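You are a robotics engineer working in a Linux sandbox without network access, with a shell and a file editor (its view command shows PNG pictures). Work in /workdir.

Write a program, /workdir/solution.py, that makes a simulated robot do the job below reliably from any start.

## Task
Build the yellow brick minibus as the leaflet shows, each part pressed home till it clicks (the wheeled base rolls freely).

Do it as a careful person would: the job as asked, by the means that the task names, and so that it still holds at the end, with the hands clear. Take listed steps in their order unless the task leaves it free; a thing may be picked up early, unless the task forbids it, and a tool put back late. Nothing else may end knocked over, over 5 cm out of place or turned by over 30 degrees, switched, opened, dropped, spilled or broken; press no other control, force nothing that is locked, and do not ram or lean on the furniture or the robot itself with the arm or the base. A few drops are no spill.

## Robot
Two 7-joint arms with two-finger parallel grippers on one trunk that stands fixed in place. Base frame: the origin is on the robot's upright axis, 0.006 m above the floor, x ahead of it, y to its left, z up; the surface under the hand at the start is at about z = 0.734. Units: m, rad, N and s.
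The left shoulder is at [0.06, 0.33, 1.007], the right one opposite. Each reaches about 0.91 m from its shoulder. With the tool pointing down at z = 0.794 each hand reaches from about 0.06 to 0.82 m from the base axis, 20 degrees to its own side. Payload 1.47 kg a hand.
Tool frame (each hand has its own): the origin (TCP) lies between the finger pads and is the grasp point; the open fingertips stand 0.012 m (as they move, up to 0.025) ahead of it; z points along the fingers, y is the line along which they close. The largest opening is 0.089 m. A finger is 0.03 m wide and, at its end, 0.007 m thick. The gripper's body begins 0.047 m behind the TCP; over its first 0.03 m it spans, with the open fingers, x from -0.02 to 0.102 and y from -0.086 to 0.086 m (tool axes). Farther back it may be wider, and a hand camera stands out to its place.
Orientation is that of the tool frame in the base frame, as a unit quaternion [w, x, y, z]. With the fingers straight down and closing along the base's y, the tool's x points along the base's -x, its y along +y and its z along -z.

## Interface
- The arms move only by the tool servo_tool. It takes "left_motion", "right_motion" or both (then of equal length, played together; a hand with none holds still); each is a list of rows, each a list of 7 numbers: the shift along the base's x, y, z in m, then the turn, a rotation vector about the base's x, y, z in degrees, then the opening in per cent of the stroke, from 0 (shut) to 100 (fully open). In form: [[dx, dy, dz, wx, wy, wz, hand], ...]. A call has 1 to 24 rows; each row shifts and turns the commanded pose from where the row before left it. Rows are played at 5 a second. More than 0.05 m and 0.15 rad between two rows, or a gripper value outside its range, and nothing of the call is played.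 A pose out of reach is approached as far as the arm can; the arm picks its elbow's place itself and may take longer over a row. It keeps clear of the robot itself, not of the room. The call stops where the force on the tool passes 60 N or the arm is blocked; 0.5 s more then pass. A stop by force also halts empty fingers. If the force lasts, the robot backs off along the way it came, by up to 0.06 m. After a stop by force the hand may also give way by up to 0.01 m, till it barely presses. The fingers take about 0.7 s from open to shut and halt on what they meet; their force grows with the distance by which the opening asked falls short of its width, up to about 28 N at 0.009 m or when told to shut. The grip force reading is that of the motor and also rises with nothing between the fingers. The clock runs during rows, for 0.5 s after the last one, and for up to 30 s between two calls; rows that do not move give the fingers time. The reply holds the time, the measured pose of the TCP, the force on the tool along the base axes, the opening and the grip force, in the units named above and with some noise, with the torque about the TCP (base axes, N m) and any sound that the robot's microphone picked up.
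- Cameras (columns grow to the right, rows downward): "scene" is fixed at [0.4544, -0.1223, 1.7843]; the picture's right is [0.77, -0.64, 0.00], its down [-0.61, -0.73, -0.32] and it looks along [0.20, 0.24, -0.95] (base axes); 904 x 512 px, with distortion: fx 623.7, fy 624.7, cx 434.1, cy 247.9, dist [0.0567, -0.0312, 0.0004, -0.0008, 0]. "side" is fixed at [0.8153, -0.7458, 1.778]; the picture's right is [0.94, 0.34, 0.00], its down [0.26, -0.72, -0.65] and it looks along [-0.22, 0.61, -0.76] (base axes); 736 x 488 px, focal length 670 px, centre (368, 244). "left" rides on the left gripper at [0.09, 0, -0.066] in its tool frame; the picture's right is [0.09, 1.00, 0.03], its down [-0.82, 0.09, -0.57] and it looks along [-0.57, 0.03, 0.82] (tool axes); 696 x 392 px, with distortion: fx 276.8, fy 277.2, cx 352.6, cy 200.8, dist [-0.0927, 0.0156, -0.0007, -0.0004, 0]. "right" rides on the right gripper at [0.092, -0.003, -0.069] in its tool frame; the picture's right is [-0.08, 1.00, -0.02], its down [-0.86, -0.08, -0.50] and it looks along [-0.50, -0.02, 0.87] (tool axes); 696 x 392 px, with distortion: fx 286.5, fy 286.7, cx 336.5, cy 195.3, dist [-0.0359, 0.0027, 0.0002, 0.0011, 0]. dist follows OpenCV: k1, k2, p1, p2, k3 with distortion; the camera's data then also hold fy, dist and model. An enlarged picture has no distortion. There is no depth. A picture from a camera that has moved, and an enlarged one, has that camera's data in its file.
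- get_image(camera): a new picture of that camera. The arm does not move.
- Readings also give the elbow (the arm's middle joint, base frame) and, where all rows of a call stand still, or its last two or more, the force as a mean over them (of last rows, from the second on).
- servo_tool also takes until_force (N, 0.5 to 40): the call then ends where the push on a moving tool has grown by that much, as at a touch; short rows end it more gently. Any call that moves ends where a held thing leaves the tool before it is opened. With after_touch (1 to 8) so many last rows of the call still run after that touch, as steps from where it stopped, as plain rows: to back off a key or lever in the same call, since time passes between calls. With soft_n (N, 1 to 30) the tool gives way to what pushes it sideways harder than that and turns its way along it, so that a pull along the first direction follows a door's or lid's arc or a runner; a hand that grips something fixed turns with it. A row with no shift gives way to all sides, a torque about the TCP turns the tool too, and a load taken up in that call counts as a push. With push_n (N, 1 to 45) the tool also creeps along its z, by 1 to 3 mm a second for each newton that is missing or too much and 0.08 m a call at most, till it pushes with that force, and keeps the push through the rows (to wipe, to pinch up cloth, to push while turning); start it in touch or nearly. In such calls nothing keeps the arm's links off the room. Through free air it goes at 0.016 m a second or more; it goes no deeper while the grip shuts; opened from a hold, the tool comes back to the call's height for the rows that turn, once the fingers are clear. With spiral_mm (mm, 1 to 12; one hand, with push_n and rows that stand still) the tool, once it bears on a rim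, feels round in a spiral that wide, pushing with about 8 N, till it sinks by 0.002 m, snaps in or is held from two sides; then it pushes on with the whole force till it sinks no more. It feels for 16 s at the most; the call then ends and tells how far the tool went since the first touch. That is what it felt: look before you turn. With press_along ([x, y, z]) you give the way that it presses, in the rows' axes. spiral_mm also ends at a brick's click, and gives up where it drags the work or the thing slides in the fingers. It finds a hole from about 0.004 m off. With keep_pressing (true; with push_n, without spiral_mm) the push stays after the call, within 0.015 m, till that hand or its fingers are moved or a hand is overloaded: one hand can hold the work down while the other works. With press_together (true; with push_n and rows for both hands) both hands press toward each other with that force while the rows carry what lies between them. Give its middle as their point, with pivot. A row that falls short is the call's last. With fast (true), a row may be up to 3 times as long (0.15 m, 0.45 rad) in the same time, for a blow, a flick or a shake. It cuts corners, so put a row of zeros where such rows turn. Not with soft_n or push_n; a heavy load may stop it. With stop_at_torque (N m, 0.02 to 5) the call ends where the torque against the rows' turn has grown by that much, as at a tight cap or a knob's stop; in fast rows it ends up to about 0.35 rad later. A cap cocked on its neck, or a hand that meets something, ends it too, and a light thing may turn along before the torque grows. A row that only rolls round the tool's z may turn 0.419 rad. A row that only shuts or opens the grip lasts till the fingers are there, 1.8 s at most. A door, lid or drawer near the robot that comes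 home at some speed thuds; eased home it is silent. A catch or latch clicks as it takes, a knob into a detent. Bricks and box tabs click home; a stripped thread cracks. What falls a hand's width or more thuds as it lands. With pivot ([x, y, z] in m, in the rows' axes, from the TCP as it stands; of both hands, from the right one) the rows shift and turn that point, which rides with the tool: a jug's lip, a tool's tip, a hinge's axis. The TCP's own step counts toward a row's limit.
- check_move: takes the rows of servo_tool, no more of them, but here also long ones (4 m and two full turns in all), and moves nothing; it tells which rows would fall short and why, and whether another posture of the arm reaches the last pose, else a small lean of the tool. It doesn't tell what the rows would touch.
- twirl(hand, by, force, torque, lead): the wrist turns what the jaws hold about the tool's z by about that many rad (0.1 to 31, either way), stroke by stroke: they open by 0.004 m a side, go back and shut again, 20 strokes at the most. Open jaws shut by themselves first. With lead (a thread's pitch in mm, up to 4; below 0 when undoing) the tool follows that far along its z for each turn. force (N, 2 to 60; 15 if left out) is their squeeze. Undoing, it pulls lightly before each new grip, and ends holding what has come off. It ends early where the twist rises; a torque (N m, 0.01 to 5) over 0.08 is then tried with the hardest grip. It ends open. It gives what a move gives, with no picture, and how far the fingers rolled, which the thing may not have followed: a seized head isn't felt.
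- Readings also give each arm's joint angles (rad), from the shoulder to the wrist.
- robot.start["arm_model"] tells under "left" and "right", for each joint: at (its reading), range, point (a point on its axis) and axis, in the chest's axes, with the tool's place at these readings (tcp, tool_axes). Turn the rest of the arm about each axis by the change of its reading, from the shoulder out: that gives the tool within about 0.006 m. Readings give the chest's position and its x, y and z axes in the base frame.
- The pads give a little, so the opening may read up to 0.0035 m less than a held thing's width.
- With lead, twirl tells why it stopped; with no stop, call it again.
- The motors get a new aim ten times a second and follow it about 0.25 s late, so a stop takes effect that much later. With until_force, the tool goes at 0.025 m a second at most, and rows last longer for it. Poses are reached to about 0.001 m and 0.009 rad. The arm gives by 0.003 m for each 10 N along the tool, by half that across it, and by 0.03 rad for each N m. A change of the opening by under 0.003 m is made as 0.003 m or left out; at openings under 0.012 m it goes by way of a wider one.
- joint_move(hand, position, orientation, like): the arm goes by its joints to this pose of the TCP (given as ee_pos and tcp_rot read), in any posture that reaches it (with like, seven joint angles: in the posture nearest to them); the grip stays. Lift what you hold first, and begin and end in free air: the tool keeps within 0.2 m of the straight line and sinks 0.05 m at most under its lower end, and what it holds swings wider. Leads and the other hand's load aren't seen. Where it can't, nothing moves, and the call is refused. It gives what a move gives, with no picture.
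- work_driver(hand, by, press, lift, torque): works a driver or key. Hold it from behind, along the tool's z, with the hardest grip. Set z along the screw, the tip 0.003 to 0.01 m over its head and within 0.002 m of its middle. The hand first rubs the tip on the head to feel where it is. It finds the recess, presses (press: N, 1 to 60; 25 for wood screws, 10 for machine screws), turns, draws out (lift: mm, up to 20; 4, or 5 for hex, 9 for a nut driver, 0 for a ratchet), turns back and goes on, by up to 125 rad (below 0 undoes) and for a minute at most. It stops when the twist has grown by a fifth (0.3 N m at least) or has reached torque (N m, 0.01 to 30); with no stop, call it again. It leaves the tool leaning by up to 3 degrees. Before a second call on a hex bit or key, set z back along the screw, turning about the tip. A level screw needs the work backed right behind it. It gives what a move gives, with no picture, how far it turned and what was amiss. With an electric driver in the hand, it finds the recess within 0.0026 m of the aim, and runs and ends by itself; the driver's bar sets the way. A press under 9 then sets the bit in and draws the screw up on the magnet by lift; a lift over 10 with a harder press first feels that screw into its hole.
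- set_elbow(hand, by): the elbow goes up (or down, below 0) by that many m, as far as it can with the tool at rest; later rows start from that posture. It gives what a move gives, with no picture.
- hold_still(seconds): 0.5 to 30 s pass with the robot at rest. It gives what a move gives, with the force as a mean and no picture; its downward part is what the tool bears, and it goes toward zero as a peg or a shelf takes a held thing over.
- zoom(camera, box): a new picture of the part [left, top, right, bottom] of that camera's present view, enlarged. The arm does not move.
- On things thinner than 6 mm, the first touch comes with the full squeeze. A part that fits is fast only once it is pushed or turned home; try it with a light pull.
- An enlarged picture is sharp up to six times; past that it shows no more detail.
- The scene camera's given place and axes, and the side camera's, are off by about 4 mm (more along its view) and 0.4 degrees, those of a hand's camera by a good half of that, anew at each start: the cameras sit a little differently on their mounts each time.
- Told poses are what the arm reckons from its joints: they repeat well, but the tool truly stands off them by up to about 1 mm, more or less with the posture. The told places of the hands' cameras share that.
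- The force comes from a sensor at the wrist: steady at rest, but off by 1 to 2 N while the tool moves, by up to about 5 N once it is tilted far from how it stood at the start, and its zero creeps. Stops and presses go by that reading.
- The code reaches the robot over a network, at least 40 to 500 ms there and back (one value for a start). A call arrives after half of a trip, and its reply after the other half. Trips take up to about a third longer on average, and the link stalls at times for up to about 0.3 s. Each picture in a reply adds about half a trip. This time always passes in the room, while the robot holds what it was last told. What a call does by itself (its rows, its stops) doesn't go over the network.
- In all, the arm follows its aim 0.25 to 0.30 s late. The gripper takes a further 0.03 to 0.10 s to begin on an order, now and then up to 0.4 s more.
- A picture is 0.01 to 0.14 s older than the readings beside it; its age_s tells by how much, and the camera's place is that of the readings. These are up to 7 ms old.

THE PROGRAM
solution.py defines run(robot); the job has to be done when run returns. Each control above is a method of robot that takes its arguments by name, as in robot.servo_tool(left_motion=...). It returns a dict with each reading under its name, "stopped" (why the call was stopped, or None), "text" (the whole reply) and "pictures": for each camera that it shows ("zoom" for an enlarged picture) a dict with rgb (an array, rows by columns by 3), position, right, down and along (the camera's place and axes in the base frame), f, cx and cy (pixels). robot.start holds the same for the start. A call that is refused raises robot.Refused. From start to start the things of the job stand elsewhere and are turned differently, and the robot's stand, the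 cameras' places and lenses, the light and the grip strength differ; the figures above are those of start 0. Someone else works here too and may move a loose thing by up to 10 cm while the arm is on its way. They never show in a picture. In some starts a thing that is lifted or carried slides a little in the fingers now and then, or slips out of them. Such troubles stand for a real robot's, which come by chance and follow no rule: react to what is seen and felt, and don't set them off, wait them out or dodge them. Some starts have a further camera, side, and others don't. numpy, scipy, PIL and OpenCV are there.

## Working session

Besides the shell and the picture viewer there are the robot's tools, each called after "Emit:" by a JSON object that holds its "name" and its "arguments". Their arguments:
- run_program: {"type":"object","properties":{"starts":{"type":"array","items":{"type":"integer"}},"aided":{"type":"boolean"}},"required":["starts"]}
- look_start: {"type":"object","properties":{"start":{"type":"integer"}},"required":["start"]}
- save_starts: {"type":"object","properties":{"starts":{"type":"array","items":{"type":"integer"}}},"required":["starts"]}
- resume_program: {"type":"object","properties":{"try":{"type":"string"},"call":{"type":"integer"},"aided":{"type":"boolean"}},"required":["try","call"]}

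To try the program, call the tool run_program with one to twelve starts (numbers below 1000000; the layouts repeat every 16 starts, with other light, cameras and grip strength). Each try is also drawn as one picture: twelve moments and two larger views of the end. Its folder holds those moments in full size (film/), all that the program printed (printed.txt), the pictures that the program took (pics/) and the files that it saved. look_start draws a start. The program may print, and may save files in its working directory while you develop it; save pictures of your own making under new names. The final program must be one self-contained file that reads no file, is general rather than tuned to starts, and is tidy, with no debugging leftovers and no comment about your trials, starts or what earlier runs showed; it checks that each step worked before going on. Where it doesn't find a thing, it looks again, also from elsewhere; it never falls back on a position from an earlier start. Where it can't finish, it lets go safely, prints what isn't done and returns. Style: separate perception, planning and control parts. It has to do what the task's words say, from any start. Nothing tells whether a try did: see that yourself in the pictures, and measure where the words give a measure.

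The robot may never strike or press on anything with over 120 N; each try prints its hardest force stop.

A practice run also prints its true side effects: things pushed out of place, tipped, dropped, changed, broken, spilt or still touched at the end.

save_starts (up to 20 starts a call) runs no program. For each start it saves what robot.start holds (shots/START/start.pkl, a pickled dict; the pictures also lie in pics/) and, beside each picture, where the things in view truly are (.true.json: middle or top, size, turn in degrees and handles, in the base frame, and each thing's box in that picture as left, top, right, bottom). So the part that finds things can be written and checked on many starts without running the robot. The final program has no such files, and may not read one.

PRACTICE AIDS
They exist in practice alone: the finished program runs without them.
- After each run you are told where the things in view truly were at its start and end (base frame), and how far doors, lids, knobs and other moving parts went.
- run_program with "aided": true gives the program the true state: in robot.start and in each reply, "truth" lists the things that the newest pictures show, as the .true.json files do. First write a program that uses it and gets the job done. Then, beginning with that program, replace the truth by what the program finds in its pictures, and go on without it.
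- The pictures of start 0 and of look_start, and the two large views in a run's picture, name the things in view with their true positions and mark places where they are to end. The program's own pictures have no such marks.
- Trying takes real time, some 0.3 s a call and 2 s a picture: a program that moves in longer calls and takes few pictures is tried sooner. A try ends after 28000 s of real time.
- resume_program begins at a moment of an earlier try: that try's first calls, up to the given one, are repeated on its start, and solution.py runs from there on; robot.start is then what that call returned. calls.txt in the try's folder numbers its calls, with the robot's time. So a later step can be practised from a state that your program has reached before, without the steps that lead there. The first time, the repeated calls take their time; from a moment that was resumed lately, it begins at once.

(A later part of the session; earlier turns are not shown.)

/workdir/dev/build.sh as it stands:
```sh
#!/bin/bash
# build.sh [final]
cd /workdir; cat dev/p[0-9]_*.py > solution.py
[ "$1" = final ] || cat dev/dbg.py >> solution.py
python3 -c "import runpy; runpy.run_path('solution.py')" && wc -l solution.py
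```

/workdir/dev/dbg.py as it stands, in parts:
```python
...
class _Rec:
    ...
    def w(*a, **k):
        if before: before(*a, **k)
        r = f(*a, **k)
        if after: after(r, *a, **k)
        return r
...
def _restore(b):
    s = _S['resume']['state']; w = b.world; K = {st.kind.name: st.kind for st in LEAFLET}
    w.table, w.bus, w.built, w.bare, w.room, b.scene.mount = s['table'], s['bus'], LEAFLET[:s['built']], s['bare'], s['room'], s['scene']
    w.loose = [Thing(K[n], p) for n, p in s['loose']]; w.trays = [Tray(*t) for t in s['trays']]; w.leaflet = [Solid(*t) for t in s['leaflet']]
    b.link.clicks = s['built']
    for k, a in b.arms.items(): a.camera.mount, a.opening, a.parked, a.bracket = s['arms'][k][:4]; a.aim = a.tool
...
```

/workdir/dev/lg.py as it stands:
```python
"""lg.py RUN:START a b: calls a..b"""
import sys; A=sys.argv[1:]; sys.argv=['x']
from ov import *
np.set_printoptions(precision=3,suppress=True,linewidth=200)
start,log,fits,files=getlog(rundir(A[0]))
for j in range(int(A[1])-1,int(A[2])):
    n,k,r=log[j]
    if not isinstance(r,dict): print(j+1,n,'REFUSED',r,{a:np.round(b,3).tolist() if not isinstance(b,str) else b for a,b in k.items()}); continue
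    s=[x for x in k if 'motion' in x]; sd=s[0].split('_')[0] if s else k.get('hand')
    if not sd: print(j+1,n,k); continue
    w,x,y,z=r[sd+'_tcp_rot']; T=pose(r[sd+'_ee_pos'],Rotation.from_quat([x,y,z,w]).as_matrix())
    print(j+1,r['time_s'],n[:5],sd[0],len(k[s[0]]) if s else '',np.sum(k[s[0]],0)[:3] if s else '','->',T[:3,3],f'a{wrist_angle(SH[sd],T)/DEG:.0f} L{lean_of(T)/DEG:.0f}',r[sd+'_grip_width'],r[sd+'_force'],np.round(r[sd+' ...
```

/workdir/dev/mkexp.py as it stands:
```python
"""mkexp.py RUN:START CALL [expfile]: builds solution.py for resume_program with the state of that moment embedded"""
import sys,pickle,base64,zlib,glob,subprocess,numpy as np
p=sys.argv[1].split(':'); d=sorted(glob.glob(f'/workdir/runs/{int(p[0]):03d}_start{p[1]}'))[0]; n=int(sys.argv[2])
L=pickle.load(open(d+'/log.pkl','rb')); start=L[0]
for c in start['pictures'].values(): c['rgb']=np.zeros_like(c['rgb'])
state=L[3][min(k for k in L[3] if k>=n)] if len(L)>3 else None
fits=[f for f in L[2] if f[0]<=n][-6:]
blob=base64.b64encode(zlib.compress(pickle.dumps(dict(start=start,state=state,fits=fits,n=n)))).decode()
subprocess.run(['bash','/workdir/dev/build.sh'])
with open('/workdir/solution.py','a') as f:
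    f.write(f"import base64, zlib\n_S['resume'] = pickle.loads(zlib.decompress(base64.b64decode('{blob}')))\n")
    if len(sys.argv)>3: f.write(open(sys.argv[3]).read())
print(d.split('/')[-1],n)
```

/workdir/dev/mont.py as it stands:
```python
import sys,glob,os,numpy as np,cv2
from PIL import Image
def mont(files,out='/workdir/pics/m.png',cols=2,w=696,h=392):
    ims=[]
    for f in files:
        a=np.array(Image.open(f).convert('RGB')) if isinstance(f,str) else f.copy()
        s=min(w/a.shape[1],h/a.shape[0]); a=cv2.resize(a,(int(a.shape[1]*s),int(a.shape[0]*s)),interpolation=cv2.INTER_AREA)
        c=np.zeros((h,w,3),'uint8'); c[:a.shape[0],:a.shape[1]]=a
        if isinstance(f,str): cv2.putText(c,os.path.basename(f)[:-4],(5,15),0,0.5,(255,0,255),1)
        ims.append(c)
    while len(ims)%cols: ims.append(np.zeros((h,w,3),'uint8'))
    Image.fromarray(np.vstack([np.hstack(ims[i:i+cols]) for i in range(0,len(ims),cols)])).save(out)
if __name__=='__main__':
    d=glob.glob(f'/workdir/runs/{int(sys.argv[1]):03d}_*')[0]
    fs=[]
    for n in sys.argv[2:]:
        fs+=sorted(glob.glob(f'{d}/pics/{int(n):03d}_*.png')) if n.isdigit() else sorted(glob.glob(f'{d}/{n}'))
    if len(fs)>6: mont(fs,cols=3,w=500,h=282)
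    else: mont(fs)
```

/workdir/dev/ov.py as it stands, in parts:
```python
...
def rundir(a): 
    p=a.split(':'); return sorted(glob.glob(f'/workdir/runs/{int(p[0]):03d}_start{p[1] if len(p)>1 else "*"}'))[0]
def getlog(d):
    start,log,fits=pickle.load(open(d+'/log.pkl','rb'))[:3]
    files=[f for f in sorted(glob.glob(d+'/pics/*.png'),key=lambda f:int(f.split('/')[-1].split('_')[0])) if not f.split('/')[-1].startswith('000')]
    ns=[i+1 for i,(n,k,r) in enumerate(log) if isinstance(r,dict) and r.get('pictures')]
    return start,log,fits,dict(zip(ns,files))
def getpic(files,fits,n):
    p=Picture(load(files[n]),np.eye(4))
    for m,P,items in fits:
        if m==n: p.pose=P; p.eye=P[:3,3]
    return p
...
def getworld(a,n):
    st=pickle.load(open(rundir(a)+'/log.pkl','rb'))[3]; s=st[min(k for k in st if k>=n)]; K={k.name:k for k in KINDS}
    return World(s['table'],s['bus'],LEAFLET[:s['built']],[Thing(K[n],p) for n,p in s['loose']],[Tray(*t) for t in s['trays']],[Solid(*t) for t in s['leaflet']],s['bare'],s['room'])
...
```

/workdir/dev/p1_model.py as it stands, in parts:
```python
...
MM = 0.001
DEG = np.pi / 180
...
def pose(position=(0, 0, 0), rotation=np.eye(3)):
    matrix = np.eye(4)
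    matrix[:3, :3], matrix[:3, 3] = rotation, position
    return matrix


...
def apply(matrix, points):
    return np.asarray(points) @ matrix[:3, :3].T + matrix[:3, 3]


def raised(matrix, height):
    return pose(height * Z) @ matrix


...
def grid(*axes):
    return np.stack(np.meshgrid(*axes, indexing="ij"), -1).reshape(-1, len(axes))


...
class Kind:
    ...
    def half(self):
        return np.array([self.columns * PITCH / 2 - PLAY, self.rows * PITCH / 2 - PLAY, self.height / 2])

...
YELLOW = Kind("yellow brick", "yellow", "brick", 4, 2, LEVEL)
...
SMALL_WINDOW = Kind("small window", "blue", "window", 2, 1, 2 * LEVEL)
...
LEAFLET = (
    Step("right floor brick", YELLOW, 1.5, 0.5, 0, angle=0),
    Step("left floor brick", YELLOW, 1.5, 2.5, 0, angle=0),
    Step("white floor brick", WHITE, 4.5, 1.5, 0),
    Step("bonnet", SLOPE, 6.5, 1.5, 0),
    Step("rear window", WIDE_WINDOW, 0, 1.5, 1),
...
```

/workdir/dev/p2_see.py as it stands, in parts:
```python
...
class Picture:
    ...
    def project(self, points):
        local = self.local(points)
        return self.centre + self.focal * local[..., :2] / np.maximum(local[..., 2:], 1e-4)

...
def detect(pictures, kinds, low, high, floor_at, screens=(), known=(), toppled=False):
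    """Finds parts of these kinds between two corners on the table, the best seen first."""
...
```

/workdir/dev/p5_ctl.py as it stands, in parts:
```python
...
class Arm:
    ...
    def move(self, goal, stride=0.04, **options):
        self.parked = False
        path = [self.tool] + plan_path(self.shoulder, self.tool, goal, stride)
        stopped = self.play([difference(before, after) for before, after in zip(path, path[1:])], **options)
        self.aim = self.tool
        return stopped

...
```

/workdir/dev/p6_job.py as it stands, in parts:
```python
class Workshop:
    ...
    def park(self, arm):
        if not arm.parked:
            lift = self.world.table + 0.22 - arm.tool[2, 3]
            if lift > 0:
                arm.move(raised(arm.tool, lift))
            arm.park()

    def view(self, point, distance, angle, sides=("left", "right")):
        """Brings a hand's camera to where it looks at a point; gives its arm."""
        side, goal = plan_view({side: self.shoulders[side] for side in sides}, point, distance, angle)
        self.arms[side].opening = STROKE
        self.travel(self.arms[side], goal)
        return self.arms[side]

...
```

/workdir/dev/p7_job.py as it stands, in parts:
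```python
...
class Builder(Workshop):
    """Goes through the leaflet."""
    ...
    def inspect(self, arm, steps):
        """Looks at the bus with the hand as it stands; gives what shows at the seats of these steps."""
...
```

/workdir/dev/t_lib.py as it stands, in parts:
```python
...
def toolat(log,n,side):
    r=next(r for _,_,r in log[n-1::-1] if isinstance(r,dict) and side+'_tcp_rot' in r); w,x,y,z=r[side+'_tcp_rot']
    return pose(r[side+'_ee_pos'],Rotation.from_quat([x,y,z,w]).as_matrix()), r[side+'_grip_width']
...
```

View /workdir/pics/m1.png

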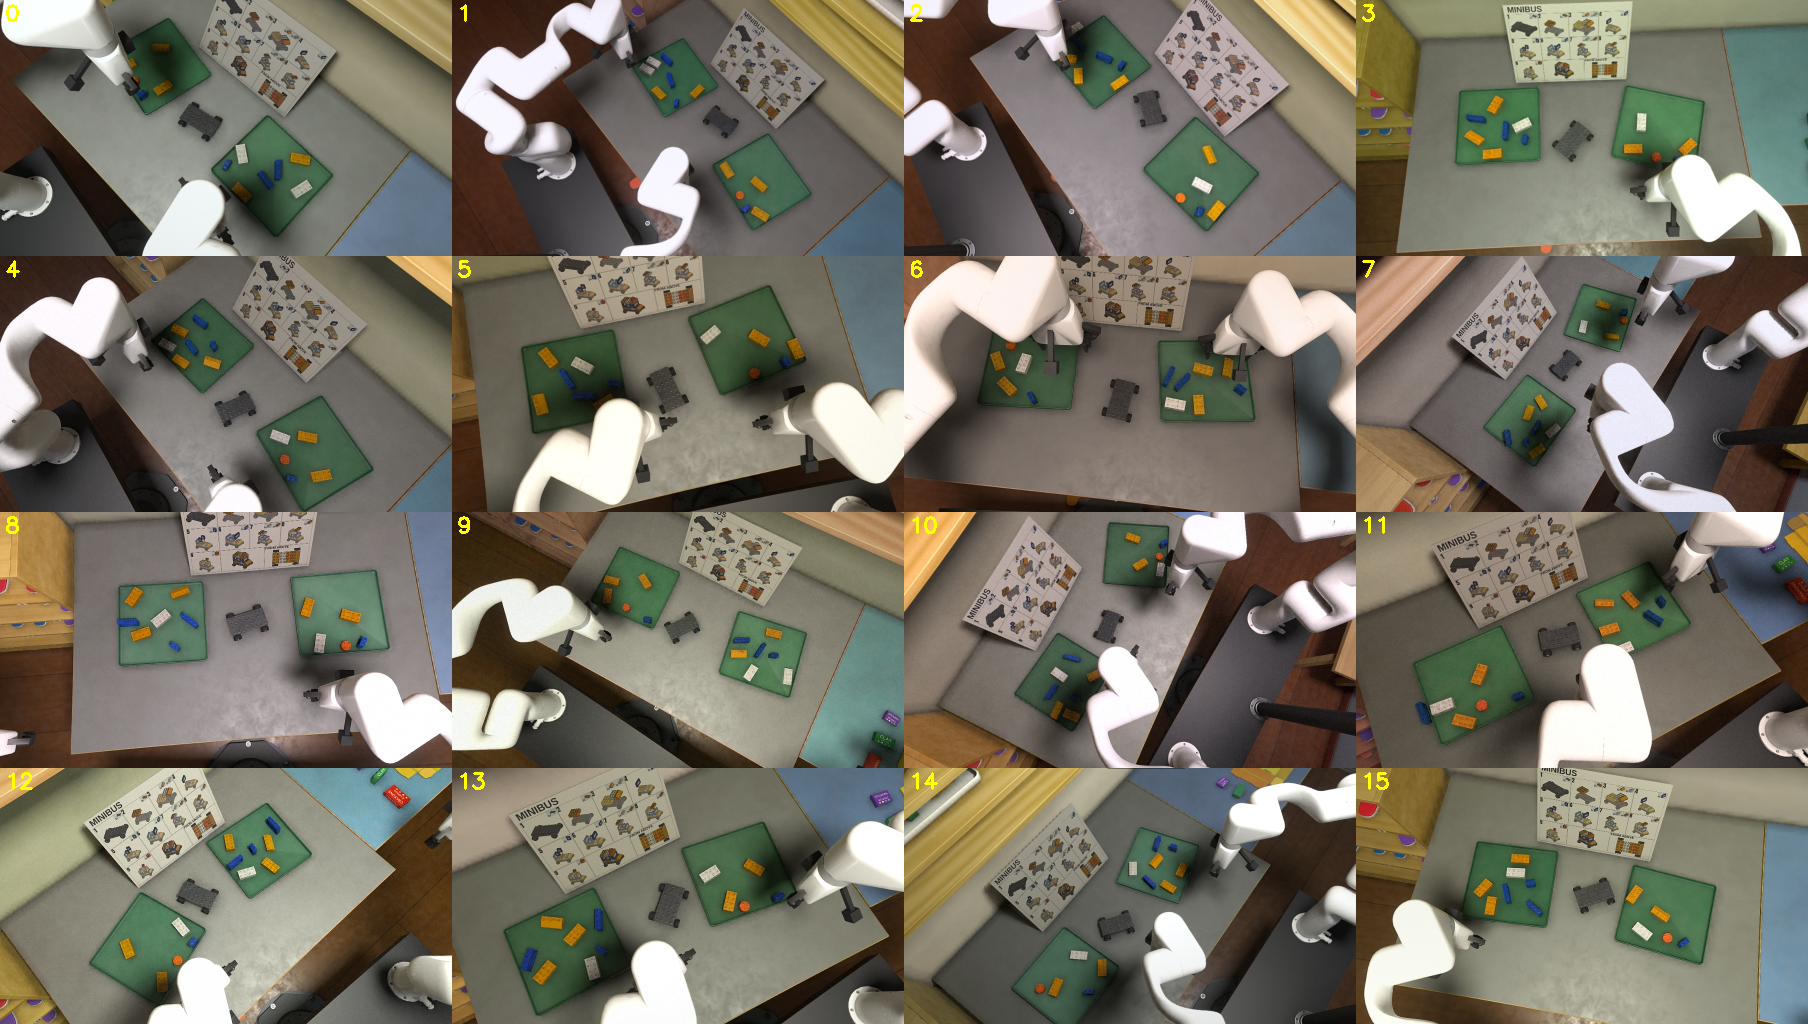

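```bash
cd /workdir/dev; python3 ov.py 24:39 173 180; cp ../pics/m.png ../pics/m1.png; python3 ov.py 24:50 198 202; python3 -c "
import cv2,numpy as np
cv2.imwrite('../pics/m.png',np.vstack([cv2.imread('../pics/m1.png'),cv2.imread('../pics/m.png')]))"; grep -A22 "^195" ../runs/024_start39/printed.txt | head -30 | cut -c1-200
```

```text
195   359   SEATED q 0.67 0.75 [-0.6  -0.17 -0.78][-0.1  0.3  0. ] bus [447.4  33.  770.3] h-89.4 t0.2 right floor brick
195   359   SEATED q 0.63 0.75 [0.14 0.   0.16][-0.  -0.1  0.1] bus [447.4  33.  770.3] h-89.4 t0.2 left floor brick
195   359   SEATED q 0.79 0.75 [0.1  0.04 0.79][ 0.   2.2 -0. ] bus [447.4  33.  770.3] h-89.4 t0.2 white floor brick
197   364   SEATED q 0.77 0.76 [-0.05 -0.13 -0.18][-0.1  0.  -0. ] bus [447.6  32.8 770. ] h-89.4 t0.2 right floor brick
197   364   SEATED q 0.71 0.76 [ 0.01  0.03 -0.03][ 0.1 -0.   0. ] bus [447.6  32.8 770. ] h-89.4 t0.2 left floor brick
197   364   SEATED q 0.65 0.76 [-0.03  0.03  0.69][0.  2.2 0. ] bus [447.6  32.8 770. ] h-89.4 t0.2 white floor brick
197   364   CHECKED 2 clicks 2 missing []
197   364 STEP 2 white floor brick
197   364   pick left cost 1.9 direct True w 64 open 74 at [522.1 347.3 757. ] h73.1 t0.0 grasp [-0.  -2.5 13.9] h-90.0 t0.0
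200   369   detect ['yellow br 0.69', 'wide wind 0.66', 'small win 0.51']
200   369   close 0.71 [-0.69  0.9   0.17][0.  0.  0.1] up [0. 0. 1.]
200   369   pick left cost 2.2 direct True w 64 open 70 at [521.4 348.2 757.1] h73.2 t0.0 grasp [-0.  -2.5 13.9] h-90.0 t0.0
204   378   took w 63.7 err [-0.03 -0.58 -0.37][ 0.1  -0.13  0.02] F [-0.   0.1  0.2]
207   385 DROP white brick [448.6  11.8 860.4] h-89.5 t0.2 w 0.0 rel bus [21.  1. 90.]
207   385 SETBACK the white brick slipped out of the fingers
Setback: the white brick slipped out of the fingers.
218   389   find_bus 0.4588925636420816 [447.9  32.2 769.9] h-89.6 t0.1
218   389   detect ['yellow br 0.74', 'yellow sl 0.72', 'wide wind 0.68', 'wide wind 0.64', 'small win 0.69', 'orange ro 0.68', 'small win 0.66']
218   389   detect ['yellow br 0.75 LYING', 'white bri 0.64 LYING', 'white bri 0.64 LYING', 'white bri 0.63 LYING', 'white bri 0.62 LYING', 'white bri 0.57 LYING', 'white bri 0.57 LYING', 'white bri 0
220   427   SEATED q 0.41 0.57 [-0.01  0.04  0.  ][0.1 0.1 0.1] bus [447.8  32.8 770.2] h-89.4 t0.1 right floor brick
220   427   SEATED q 0.40 0.57 [ 0.47 -0.01  0.58][-0.2 -0.4  0.2] bus [447.8  32.8 770.2] h-89.4 t0.1 left floor brick
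220   427   SEATED q 0.40 0.57 [0.08 0.07 0.72][ 0.1  2.  -0. ] bus [447.8  32.8 770.2] h-89.4 t0.1 white floor brick
222   432   SEATED q 0.58 0.66 [0.16 0.12 0.25][ 0.  -0.3  0.1] bus [447.7  32.5 770.3] h-89.4 t0.2 right floor brick
222   432   SEATED q 0.57 0.66 [0.11 0.05 0.12][ 0.  -0.3  0.1] bus [447.7  32.5 770.3] h-89.4 t0.2 left floor brick
222   432   SEATED q 0.62 0.66 [-9.32 -0.24 24.16][1.6 2.  6.8] bus [447.7  32.5 770.3] h-89.4 t0.2 white floor brick
```

View /workdir/pics/m.png

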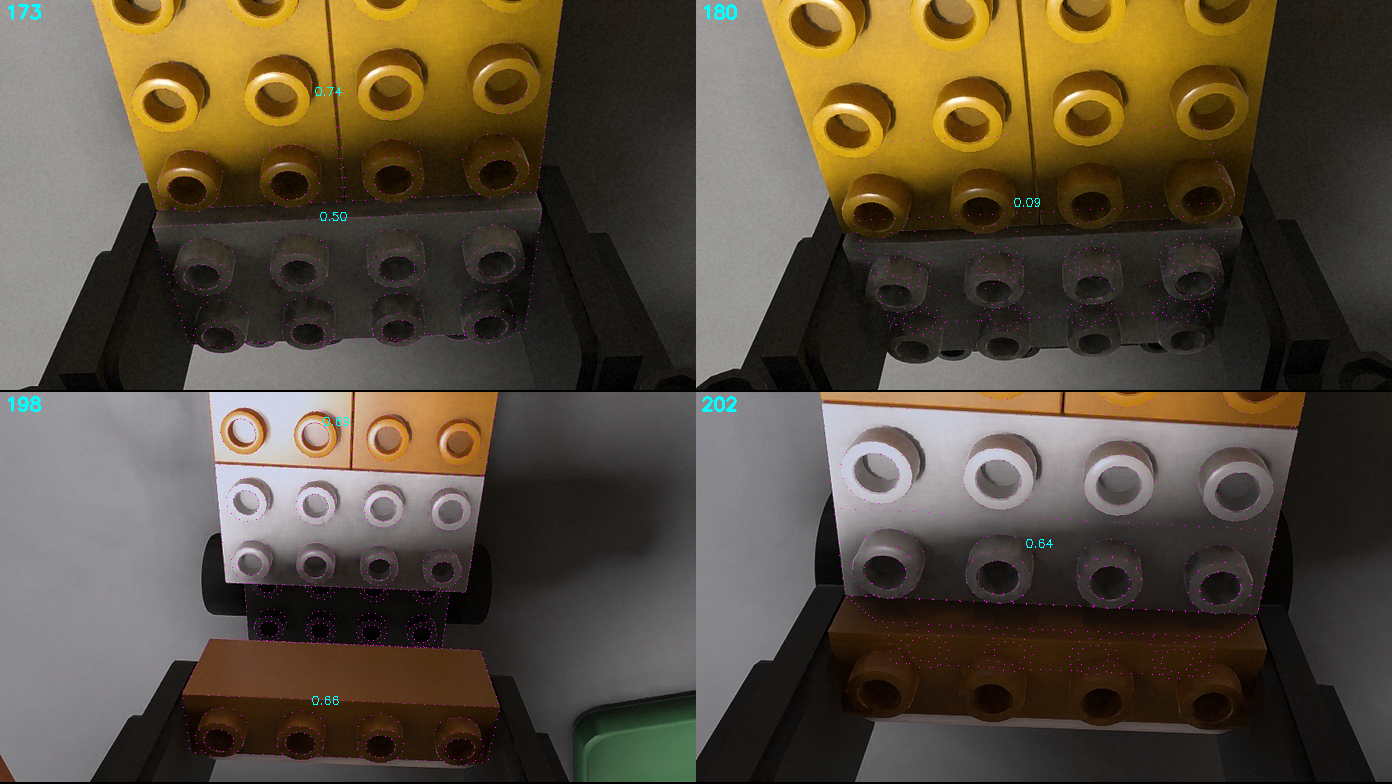

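```bash
cd /workdir/dev; cat t_lib.py | head -60; python3 lg.py 24:39 184 193 | cut -c1-100; python3 ov.py 24:39 188 189 190 191 192 193
```

```text
import sys,glob,pickle,time,json
sys.path.insert(0,'/workdir/dev')
from mont import mont
for _f in sorted(glob.glob('/workdir/dev/p[0-9]_*.py')): exec(compile(open(_f).read(),_f,'exec'))
np.set_printoptions(precision=3,suppress=True,linewidth=200)
def kindof(n):
    if 'wheel' in n and 'base' not in n or 'tray' in n: return None
    return BASE if 'wheeled base' in n else SLOPE if 'slop' in n else ROUND if 'round' in n else YELLOW if 'yellow two' in n else WHITE if 'white two' in n else WIDE_WINDOW if 'one-by-four' in n else SMALL_WINDOW if 'one-by-two' in n else None
def true_things(T):
    o=[]
    for t in T:
        k=kindof(t['name'])
        if k: o.append(Thing(k,pose([*t['centre'][:2],t['foot_top_z'][1]-.0043-k.height/2],turn(Z*np.radians(t['yaw']-(90 if k is SLOPE else 0))))))
    return o
def overlay(pic,items,screens=(),im=None):
    im=pic.rgb.astype('uint8').copy() if im is None else im
    for it in items:
        sh,T,lab=(shape_of(it.kind),it.pose,f'{it.kind.name[:8]} {it.quality:.2f}') if isinstance(it,Thing) else it
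        e=shown_edges(pic,sh,T,screens)
        for u,v in np.rint(pic.project(apply(T,e.points))).astype(int): im[v,u]=(255,0,255)
        u=pic.project(T[:3,3])
        if lab and np.abs(u).max()<2000: cv2.putText(im,lab,(int(u[0])-30,int(u[1])-20),0,0.4,(0,255,255),1)
    return im
KINDS=[BASE,YELLOW,WHITE,SLOPE,WIDE_WINDOW,SMALL_WINDOW,ROUND]
def compare(found,true):
    for f in found:
        t=min(true,key=lambda t:length(t.position-f.position)); s=t.kind.symmetry
        print(f'  {f.kind.name[:12]:12} q {f.quality:.2f} e {f.evidence:5.2f}', 'OK ' if t.kind is f.kind and length(t.position-f.position)<.03 and f.upright else 'BAD', ((f.position-t.position)*1000).round(1), round(wrap((heading(f.pose)-heading(t.pose))*s)/s/DEG,1))
def undist(c,s=1):
    K=np.array([[c['f'],0,c['cx']-.5],[0,c.get('fy',c['f']),c['cy']-.5],[0,0,1]]); N=np.array([[c['f']*s,0,c['cx']*s-.5],[0,c['f']*s,c['cy']*s-.5],[0,0,1]])
    h,w=c['rgb'].shape[:2]; m=cv2.initUndistortRectifyMap(K,np.array(c.get('dist',np.zeros(5))),None,N,(int(w*s),int(h*s)),cv2.CV_32FC1)
    return dict(c,rgb=cv2.remap(c['rgb'],*m,cv2.INTER_CUBIC),f=c['f']*s,cx=c['cx']*s,cy=c['cy']*s)
def load(png):
    d=json.load(open(png[:-4]+'.json')); d['rgb']=cv2.imread(png)[...,::-1]; return d
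def toolat(log,n,side):
    r=next(r for _,_,r in log[n-1::-1] if isinstance(r,dict) and side+'_tcp_rot' in r); w,x,y,z=r[side+'_tcp_rot']
    return pose(r[side+'_ee_pos'],Rotation.from_quat([x,y,z,w]).as_matrix()), r[side+'_grip_width']
U=np.array([MM]*3+[DEG]*3)
184 320.7 joint r   -> [ 0.321 -0.457  1.02 ] a-0 L0 0.068 [-0.4, -0.2, 0.0]   
185 zoom {'camera': 'scene', 'box': [0, 0, 904, 512]}
186 zoom {'camera': 'scene', 'box': [192, 0, 517, 183]}
187 zoom {'camera': 'scene', 'box': [192, 103, 517, 287]}
188 zoom {'camera': 'scene', 'box': [192, 229, 517, 413]}
189 zoom {'camera': 'scene', 'box': [192, 328, 517, 512]}
190 zoom {'camera': 'scene', 'box': [437, 0, 762, 183]}
191 zoom {'camera': 'scene', 'box': [437, 103, 762, 287]}
192 zoom {'camera': 'scene', 'box': [437, 229, 762, 413]}
193 zoom {'camera': 'scene', 'box': [437, 328, 762, 512]}
```

View /workdir/pics/m.png

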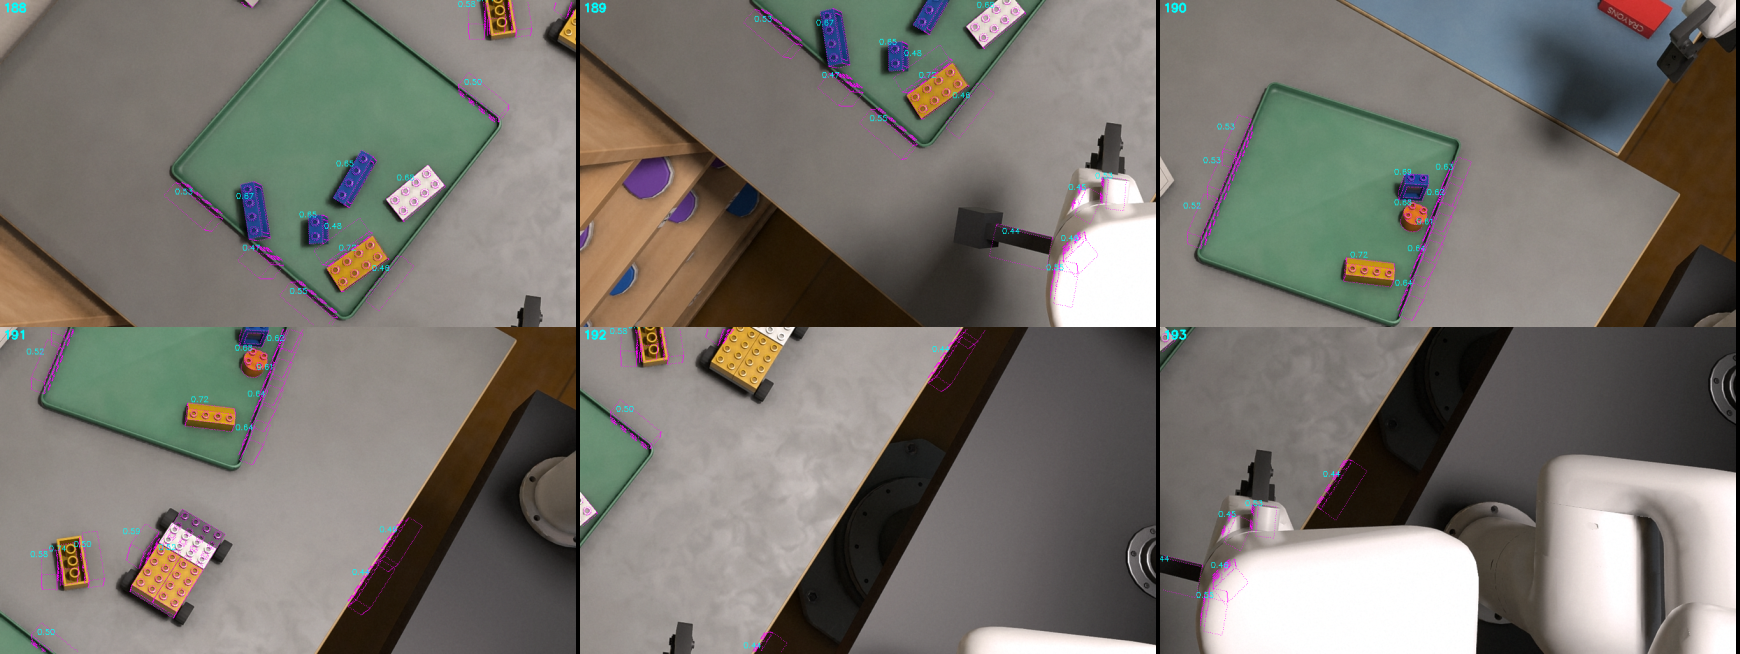

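```bash
cd /workdir
cat > dev/e3.py <<'E'
def experiment(rec):
    b = Builder(rec); _restore(b); w=b.world; arm=b.arms['left']; arm.opening=0; arm.parked=False; b.arms['right'].parked=True
    arm.move(raised(arm.tool,0.05),0.005); b.park(arm)
    for angle in (-45,0,45):
        a=b.view(apply(w.bus, 0.04*Z), 0.17, angle*DEG, ['right']); b.inspect(a, LEAFLET[4:9])
    r=rec.get_image(camera='right')
    for t in r['truth'] if isinstance(r['truth'],list) else r['truth']['things']:
        if 'window' in t['name'] or 'base' in t['name']: print(t)
E
python3 dev/mkexp.py 24:46 367 dev/e3.py
```

```text
2006 solution.py
024_start46 367
```

Emit:
{"name": "resume_program", "arguments": {"try": "024_start46", "call": 382, "aided": true}}

```text
start 46: the program ran to its end; ended at 657 s after 6 calls; force stops 0; side effects: minibus is still touched; picture: runs/025_start46/film.png
truly, at the start (base frame, m): 
truly, at the end (base frame, m): dark grey wheeled base middle [0.456, 0.025, 0.757], turned 90.0 degrees; yellow two-by-four brick middle [0.439, -0.006, 0.782], turned 90.0 degrees; yellow two-by-four brick middle [0.471, -0.007, 0.782], turned 90.0 degrees; white two-by-four brick middle [0.456, 0.041, 0.782], turned 0.0 degrees; yellow two-by-four sloped brick middle [0.456, 0.073, 0.782], turned 90.0 degrees; blue one-by-four window frame middle [0.445, -0.065, 0.746], turned -2.0 degrees; blue one-by-two window frame middle [0.55, 0.09, 0.746], turned 4.0 degrees; blue one-by-two window frame middle [0.43, -0.072, 0.77], turned -148.0 degrees; blue one-by-four window frame middle [0.457, 0.03, 0.809], turned 0.0 degrees; yellow two-by-four brick middle [0.459, -0.026, 0.806], turned 2.0 degrees; white two-by-four brick middle [0.321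, 0.455, 0.999], turned -65.0 degrees; yellow two-by-four brick middle [0.608, -0.141, 0.754], turned -178.0 degrees; orange round brick middle [0.748, 0.486, 0.754], turned -69.0 degrees; toy wheel middle [0.415, -0.023, 0.753], turned to 6.1 degrees (shut 0.0, open 360.0); toy wheel middle [0.416, 0.075, 0.753], turned to 5.3 degrees (shut 0.0, open 360.0); toy wheel middle [0.496, -0.024, 0.753], turned to 7.6 degrees (shut 0.0, open 360.0)
truly, parts that move: toy wheel turns from 0 (shut) to 360 (open) degrees: -0 at the start, -0 to 0.4 on the way, 0.4 at the end; toy wheel turns from 0 (shut) to 360 (open) degrees: -0 at the start, -0 to -0 on the way, -0 at the end; toy wheel turns from 0 (shut) to 360 (open) degrees: -0 at the start, -0 to -0 on the way, -0 at the end; toy wheel turns from 0 (shut) to 360 (open) degrees: -0 at the start, -2.1 to -0 on the way, -2.1 at the end; toy wheel turns from 0 (shut) to 360 (open) degrees: 0.4 at the start, 0.4 to 0.4 on the way, 0.4 at the end; toy wheel turns from 0 (shut) to 360 (open) degrees: 0.3 at the start, 0.3 to 0.3 on the way, 0.3 at the end; toy wheel turns from 0 (shut) to 360 (open) degrees: -2.1 at the start, -2.1 to -2.1 on the way, -2.1 at the end; toy wheel turns from 0 (shut) to 360 (open) degrees: 0.3 at the start, 0.3 to 0.3 on the way, 0.3 at the end
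```

```bash
cd /workdir && cat runs/025_start46/printed.txt | cut -c1-200 | head -20; cd dev; python3 lg.py 25:46 1 5;  python3 lg.py 24:46 379 384; python3 - <<'E'
import sys; sys.argv=['x']
from ov import *
start,log,fits,files=getlog(rundir('25:46')); print(start['time_s'],start['left_ee_pos'],start['left_force'])
E
```

```text
  5   655 SETBACK the bus is not where it was
Traceback (most recent call last):
  File "solution.py", line 2001, in run
    try: globals().get('experiment', _run)(rec)
         ~~~~~~~~~~~~~~~~~~~~~~~~~~~~~~~~~^^^^^
  File "solution.py", line 2013, in experiment
    a=b.view(apply(w.bus, 0.04*Z), 0.17, angle*DEG, ['right']); b.inspect(a, LEAFLET[4:9])
                                                                ~~~~~~~~~^^^^^^^^^^^^^^^^^
  File "solution.py", line 1750, in inspect
    self.see_bus(picture, arm.screens + bodies(new, raised(world.bus, STUD_HEIGHT)))
    ~~~~~~~~~~~~^^^^^^^^^^^^^^^^^^^^^^^^^^^^^^^^^^^^^^^^^^^^^^^^^^^^^^^^^^^^^^^^^^^^
  File "solution.py", line 1560, in see_bus
    raise Setback("the bus is not where it was")
<run_path>.Setback: the bus is not where it was

real 14 cpu 1
                                                                                                                                                                                                        
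1 647.9 servo l 12 [0.   0.   0.05] -> [0.459 0.014 0.907] a-50 L26 0.0635 [0.3, 0.5, -0.2]   
2 649.0 servo l 2 [0.    0.    0.051] -> [0.459 0.014 0.959] a-50 L26 0.0635 [0.4, 0.7, -0.2]   
3 651.5 joint l   -> [0.321 0.456 1.02 ] a0 L-0 0.0635 [0.2, 0.7, -0.4]   
4 655.1 servo r 14 [ 0.112  0.479 -0.124] -> [0.433 0.022 0.894] a-47 L0 0.0889 [0.1, 0.7, 0.0]   
5 zoom {'camera': 'right', 'box': [261, 90, 515, 245]}
379 642.4 servo l 7 [ 0.001 -0.    -0.028] -> [0.46  0.016 0.866] a-50 L26 0.0635 [0.2, 0.5, -0.1]   
380 643.4 servo l 1 [-0.    -0.003 -0.002] -> [0.459 0.013 0.864] a-50 L26 0.0635 [0.1, 0.7, -0.1]   
381 zoom {'camera': 'left', 'box': [262, 181, 489, 367]}
382 645.6 servo l 6 [ 0.     0.    -0.007] -> [0.46  0.014 0.862] a-50 L26 0.0635 [0.6, 0.6, 0.4]  pop stopped in row 6 (left hand): the force on the tool changed by as much as was asked; the commanded pose now lies on the row's line, as far along as the tool got
383 zoom {'camera': 'left', 'box': [263, 180, 490, 368]}
384 647.0 servo l 1 [-0.     0.     0.003] -> [0.459 0.014 0.863] a-50 L27 0.0635 [0.4, 0.6, -0.1]   
644.7 [0.4588, 0.0133, 0.8571] [0.1, 0.6, -0.1]
```

View /workdir/runs/025_start46/film.png

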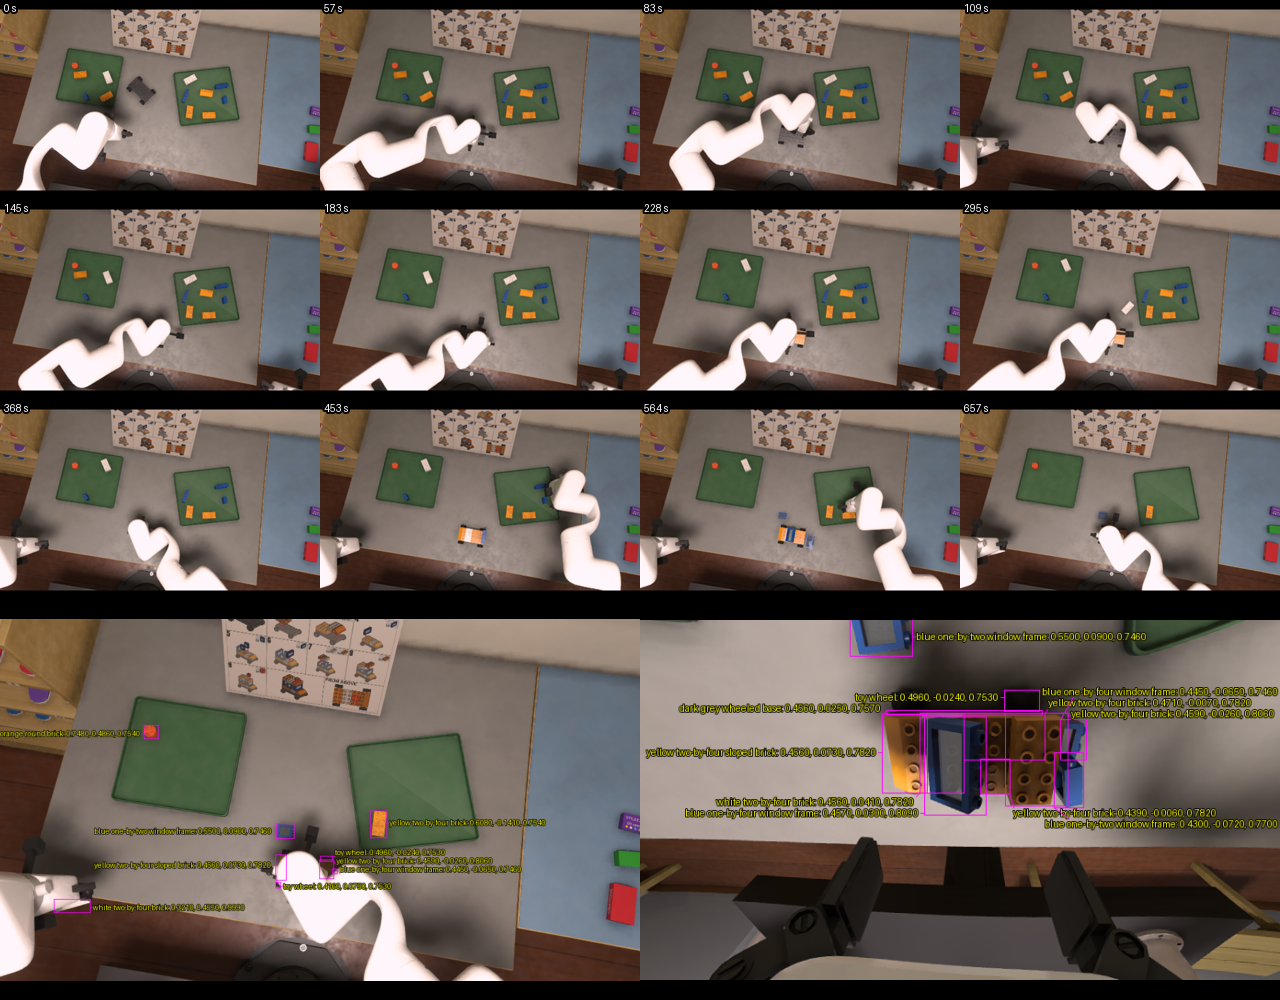

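```bash
cd /workdir; grep -h "close" runs/024_start{34,52}/printed.txt | grep -v "up \[ *-\?0\. *-\?0\. *1\.\]" | cut -c1-120; grep -A8 "STEP 9" runs/024_start52/printed.txt | cut -c1-200 | head -12
```

```text
429   688   close 0.74 [-0.33 -0.08  0.54][ 0.  -0.  -0.1] up [-0.  1. -0.]
551   896   close 0.93 [-0.26  1.49  0.25][-0.  -0.   0.2] up [ 0.  0. -1.]
568   937   close 0.79 [-2.02 -0.8  -0.58][-0.  -0.  -0.2] up [ 1. -0.  0.]
595   983   close 0.79 [-0.4  -0.1   3.19][173.2 -49.    0. ] up [ 0. -0. -1.]
597   989   close 0.89 [-0.07  0.33 -0.23][0.  0.  0.2] up [ 0.  0. -1.]
612  1023   close 0.64 [-2.2  -0.96 -1.28][ 0.  -0.  -0.3] up [ 0. -1.  0.]
182   313   close 0.82 [-3.31 -2.97 -1.06][  -0.    -0.  -179.9] up [0. 1. 0.]
186   326   close 0.68 [-0.43  0.35  0.44][ 0.  -0.   0.8] up [0. 1. 0.]
202   362   close 0.56 [ 0.3   1.54 -0.72][-0.   0.  -0.4] up [-0.  1. -0.]
224   414   close 0.88 [-1.22 -2.03 -1.16][ 0.3 -0.1  0.1] up [ 0.   -0.65 -0.76]
377   646   close 0.56 [-0.92  2.13 -1.21][0.  0.  0.7] up [-1.  0. -0.]
407   702   close 0.65 [-1.62 -1.31 -0.83][-0.   0.  -0.1] up [0. 1. 0.]
409   705   close 0.64 [ 0.46  0.28 -0.15][-0.   0.  -0.2] up [ 0.  1. -0.]
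424   732   close 0.68 [-1.07  0.28 -0.09][ 0.  -0.  -0.1] up [ 0.  1. -0.]
441   766   close 0.73 [-2.95 -1.04 -2.17][142.4 110.1  -0. ] up [ 0.  0. -1.]
445   771   close 0.79 [0.6  0.14 1.49][ 0.  -0.   0.9] up [ 0. -0. -1.]
460   802   close 0.84 [-0.01 -0.94 -9.66][-0.  -0.  -2.8] up [ 0. -1. -0.]
569   995   close 0.58 [-4.09 -1.4   2.72][ 2.2  5.8 -1.4] up [-0.05  0.09  0.99]
572  1004   close 0.63 [-0.14 -1.87  1.52][-3.5  6.   4.3] up [-0.17  0.12  0.98]
595  1048   close 0.64 [-4.3  -3.19  4.  ][-1.2  9.3  2.8] up [-0.14  0.09  0.99]
598  1056   close 0.67 [-0.09 -0.19  0.31][ 0.2  0.6 -0.8] up [-0.14  0.09  0.98]
566   988 STEP 9 white roof brick
566   988   pick left cost 4.5 direct True w 64 open 74 at [557.2 414.  758.4] h40.9 t0.0 grasp [ 0.   0.  23.9] h-90.0 t0.0
569   995   detect ['yellow br 0.78']
569   995   close 0.58 [-4.09 -1.4   2.72][ 2.2  5.8 -1.4] up [-0.05  0.09  0.99]
569   995   pick left cost 3.6 direct True w 64 open 82 at [553.1 412.6 761.2] h39.6 t6.2 grasp [ 0.   2.5 23.9] h90.0 t0.0
572  1004   detect ['yellow br 0.66']
572  1004   close 0.63 [-0.14 -1.87  1.52][-3.5  6.   4.3] up [-0.17  0.12  0.98]
572  1004   pick left cost 20.6 direct False w 64 open 82 at [553.  410.7 762.7] h44.2 t11.9 grasp [-5.3  7.  30.4] h-92.5 t23.0
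578  1019   took w 60.5 err [ 0.45 -0.16 -0.51][ 0.01 -0.16 -0.1 ] F [-0.4  0.   0.7]
--
592  1040 STEP 9 white roof brick
592  1040   pick left cost 6.1 direct True w 64 open 74 at [568.7 418.2 757.3] h37.2 t0.0 grasp [ 0.   2.5 23.9] h90.0 t0.0
```

```bash
cd /workdir/dev; python3 ov.py 24:34 429 551 597 612 -r; cp ../pics/m.png ../pics/m1.png; python3 ov.py 24:52 224 445 460 572 -r; python3 -c "
import cv2,numpy as np
cv2.imwrite('../pics/m.png',np.vstack([cv2.imread('../pics/m1.png'),cv2.imread('../pics/m.png')]))"; python3 lg.py 24:52 205 209; python3 lg.py 24:34 571 575
```

```text
205 368.4 servo l 4 [-0.001  0.    -0.005] -> [0.407 0.172 0.774] a-70 L-28 0.0816 [0.1, 0.6, 0.3]   
206 370.2 servo l 1 [0. 0. 0.] -> [0.407 0.172 0.774] a-70 L-28 0.0636 [0.3, 0.4, 0.2]   
207 374.5 servo l 4 [0.    0.    0.068] -> [0.406 0.172 0.842] a-70 L-28 0.0636 [0.3, 0.5, -0.1]   
208 378.6 servo l 17 [-0.    0.02 -0.  ] -> [0.408 0.193 0.842] a-63 L60 0.0413 [0.9, -0.2, 0.6]   stopped in row 17 (left hand): the held thing left the tool; the commanded pose is now the measured one
209 379.6 servo l 2 [-0.001 -0.    -0.032] -> [0.406 0.192 0.81 ] a-62 L60 0.0 [0.4, 0.1, 0.3]   
571 943.7 servo r 4 [ 0.     0.001 -0.005] -> [ 0.389 -0.124  0.815] a-56 L-28 0.0496 [1.9, 0.0, -0.1]   
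572 944.8 servo r 1 [0. 0. 0.] -> [ 0.389 -0.124  0.815] a-56 L-28 0.0316 [1.9, -0.2, -0.1]   
573 951.6 servo r 6 [0.    0.    0.125] -> [ 0.389 -0.124  0.94 ] a-56 L-28 0.0316 [1.7, -0.3, -0.6]   
574 957.1 servo r 24 [ 0.003 -0.023  0.   ] -> [ 0.392 -0.147  0.939] a30 L35 0.0316 [1.3, -0.4, -0.3]   
575 958.9 servo r 10 [ 0.001 -0.009  0.   ] -> [ 0.393 -0.153  0.94 ] a52 L51 0.0 [2.7, -1.1, -0.6]  thud stopped in row 7 (right hand): the held thing left the tool; the commanded pose is now the measured one
```

View /workdir/pics/m.png

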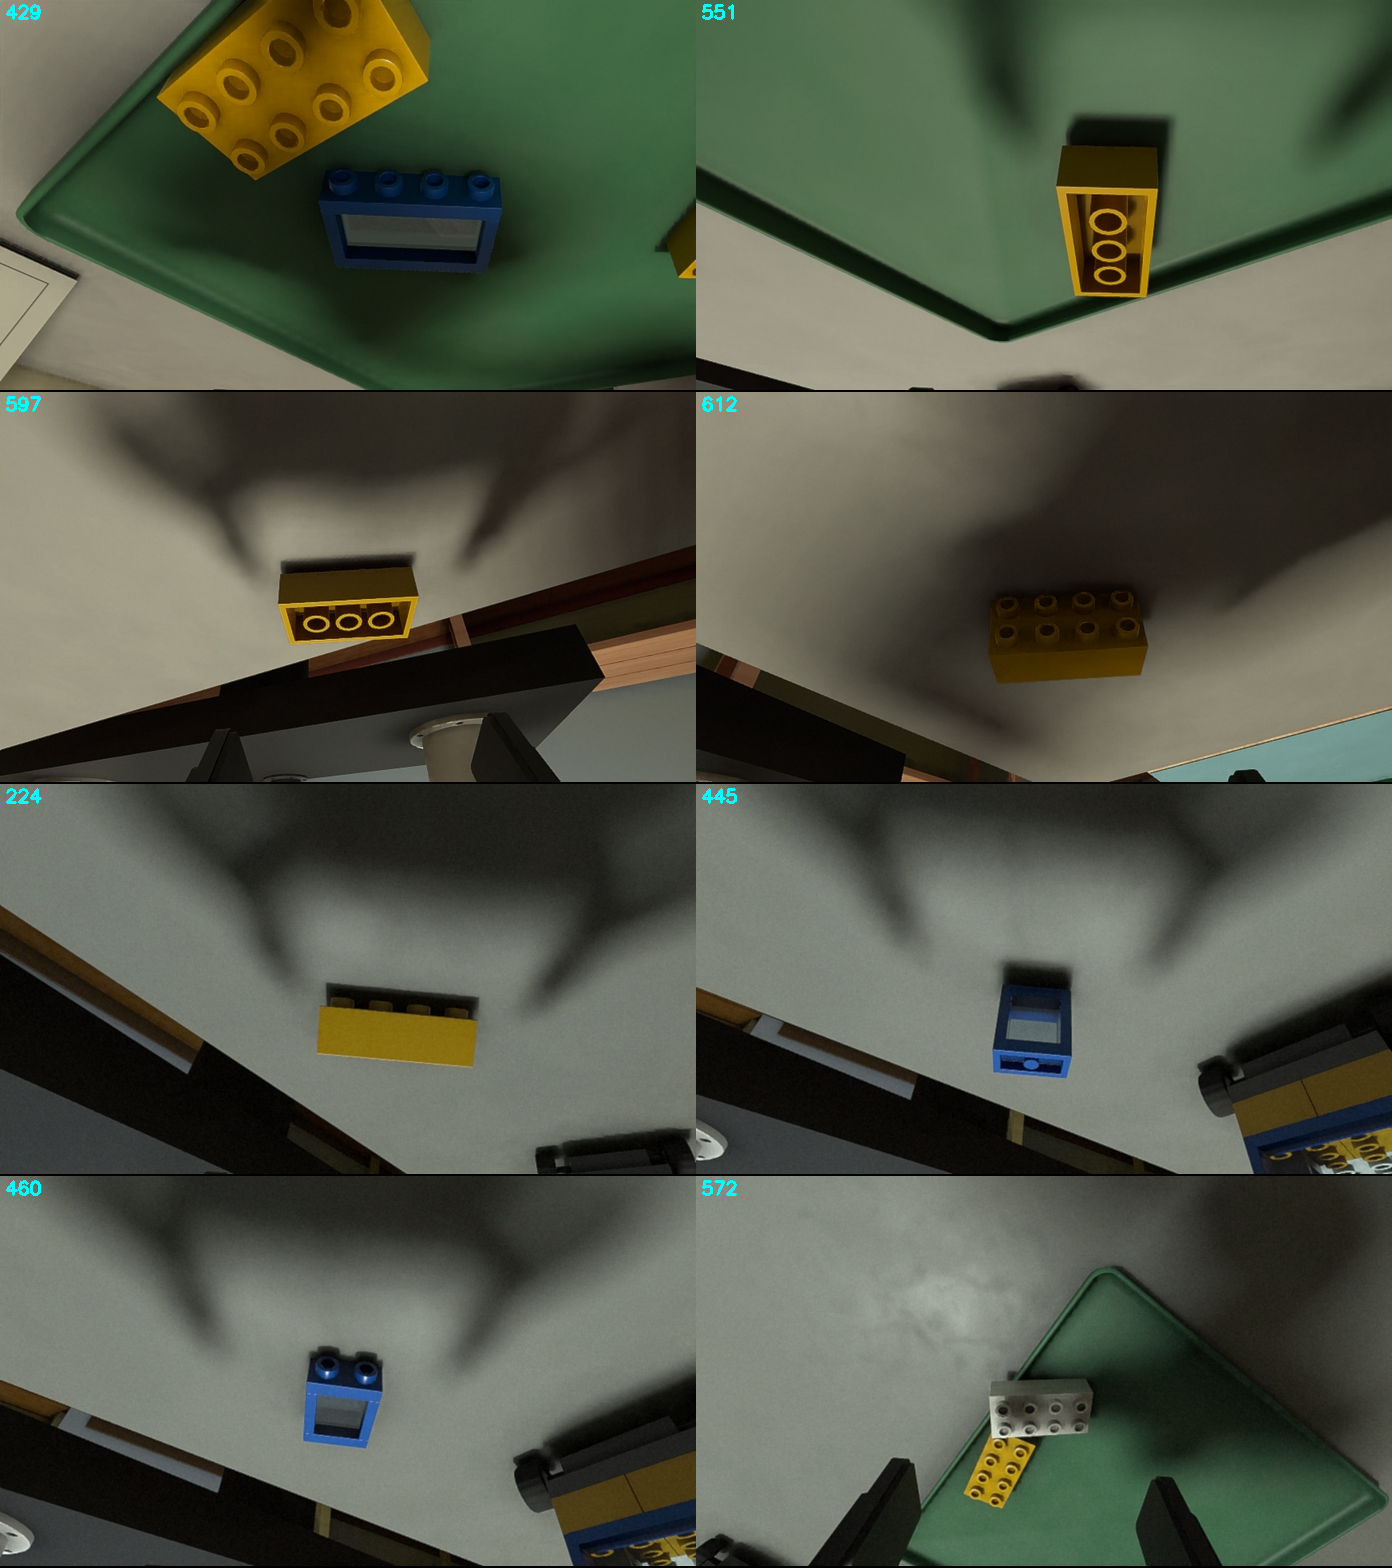

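```bash
cd /workdir/dev && grep -n "fence\|def touch\|gates" p*.py | head; python3 - <<'E'
import sys; sys.argv=['x']
from ov import *
# rectify the underside to measure it
out=[]
for a,n in (('24:34',551),('24:52',445)):
    start,log,fits,files=getlog(rundir(a)); p=getpic(files,fits,n)
    k=YELLOW if n==551 else SMALL_WINDOW
    w=getworld(a,n-45 if n==445 else n-3); T,wd=toolat(log,n,'left')
    f=detect([p],[k],T[:2,3]-.08,T[:2,3]+.08,w.floor_at,toppled=True)[0]; print(f.quality,f.pose[2])
    g=grid(np.arange(-20,20,.1)*MM,np.arange(-36,36,.1)*MM,[-k.half[2]])[:,[1,0,2]]
    im=cv2.remap(p.rgb,p.project(apply(f.pose,g)).reshape(400,720,2).astype('f4'),None,cv2.INTER_CUBIC).clip(0,255).astype('u1')
    for x in range(10,720,50): im[195:205,x]=(255,0,255)
    for y in range(0,400,50): im[y,355:365]=(255,0,255)
    out.append(im)
cv2.imwrite('../pics/m.png',np.hstack(out)[...,::-1])
E
```

```text
Traceback (most recent call last):
  File "<stdin>", line 9, in <module>
IndexError: list index out of range
```

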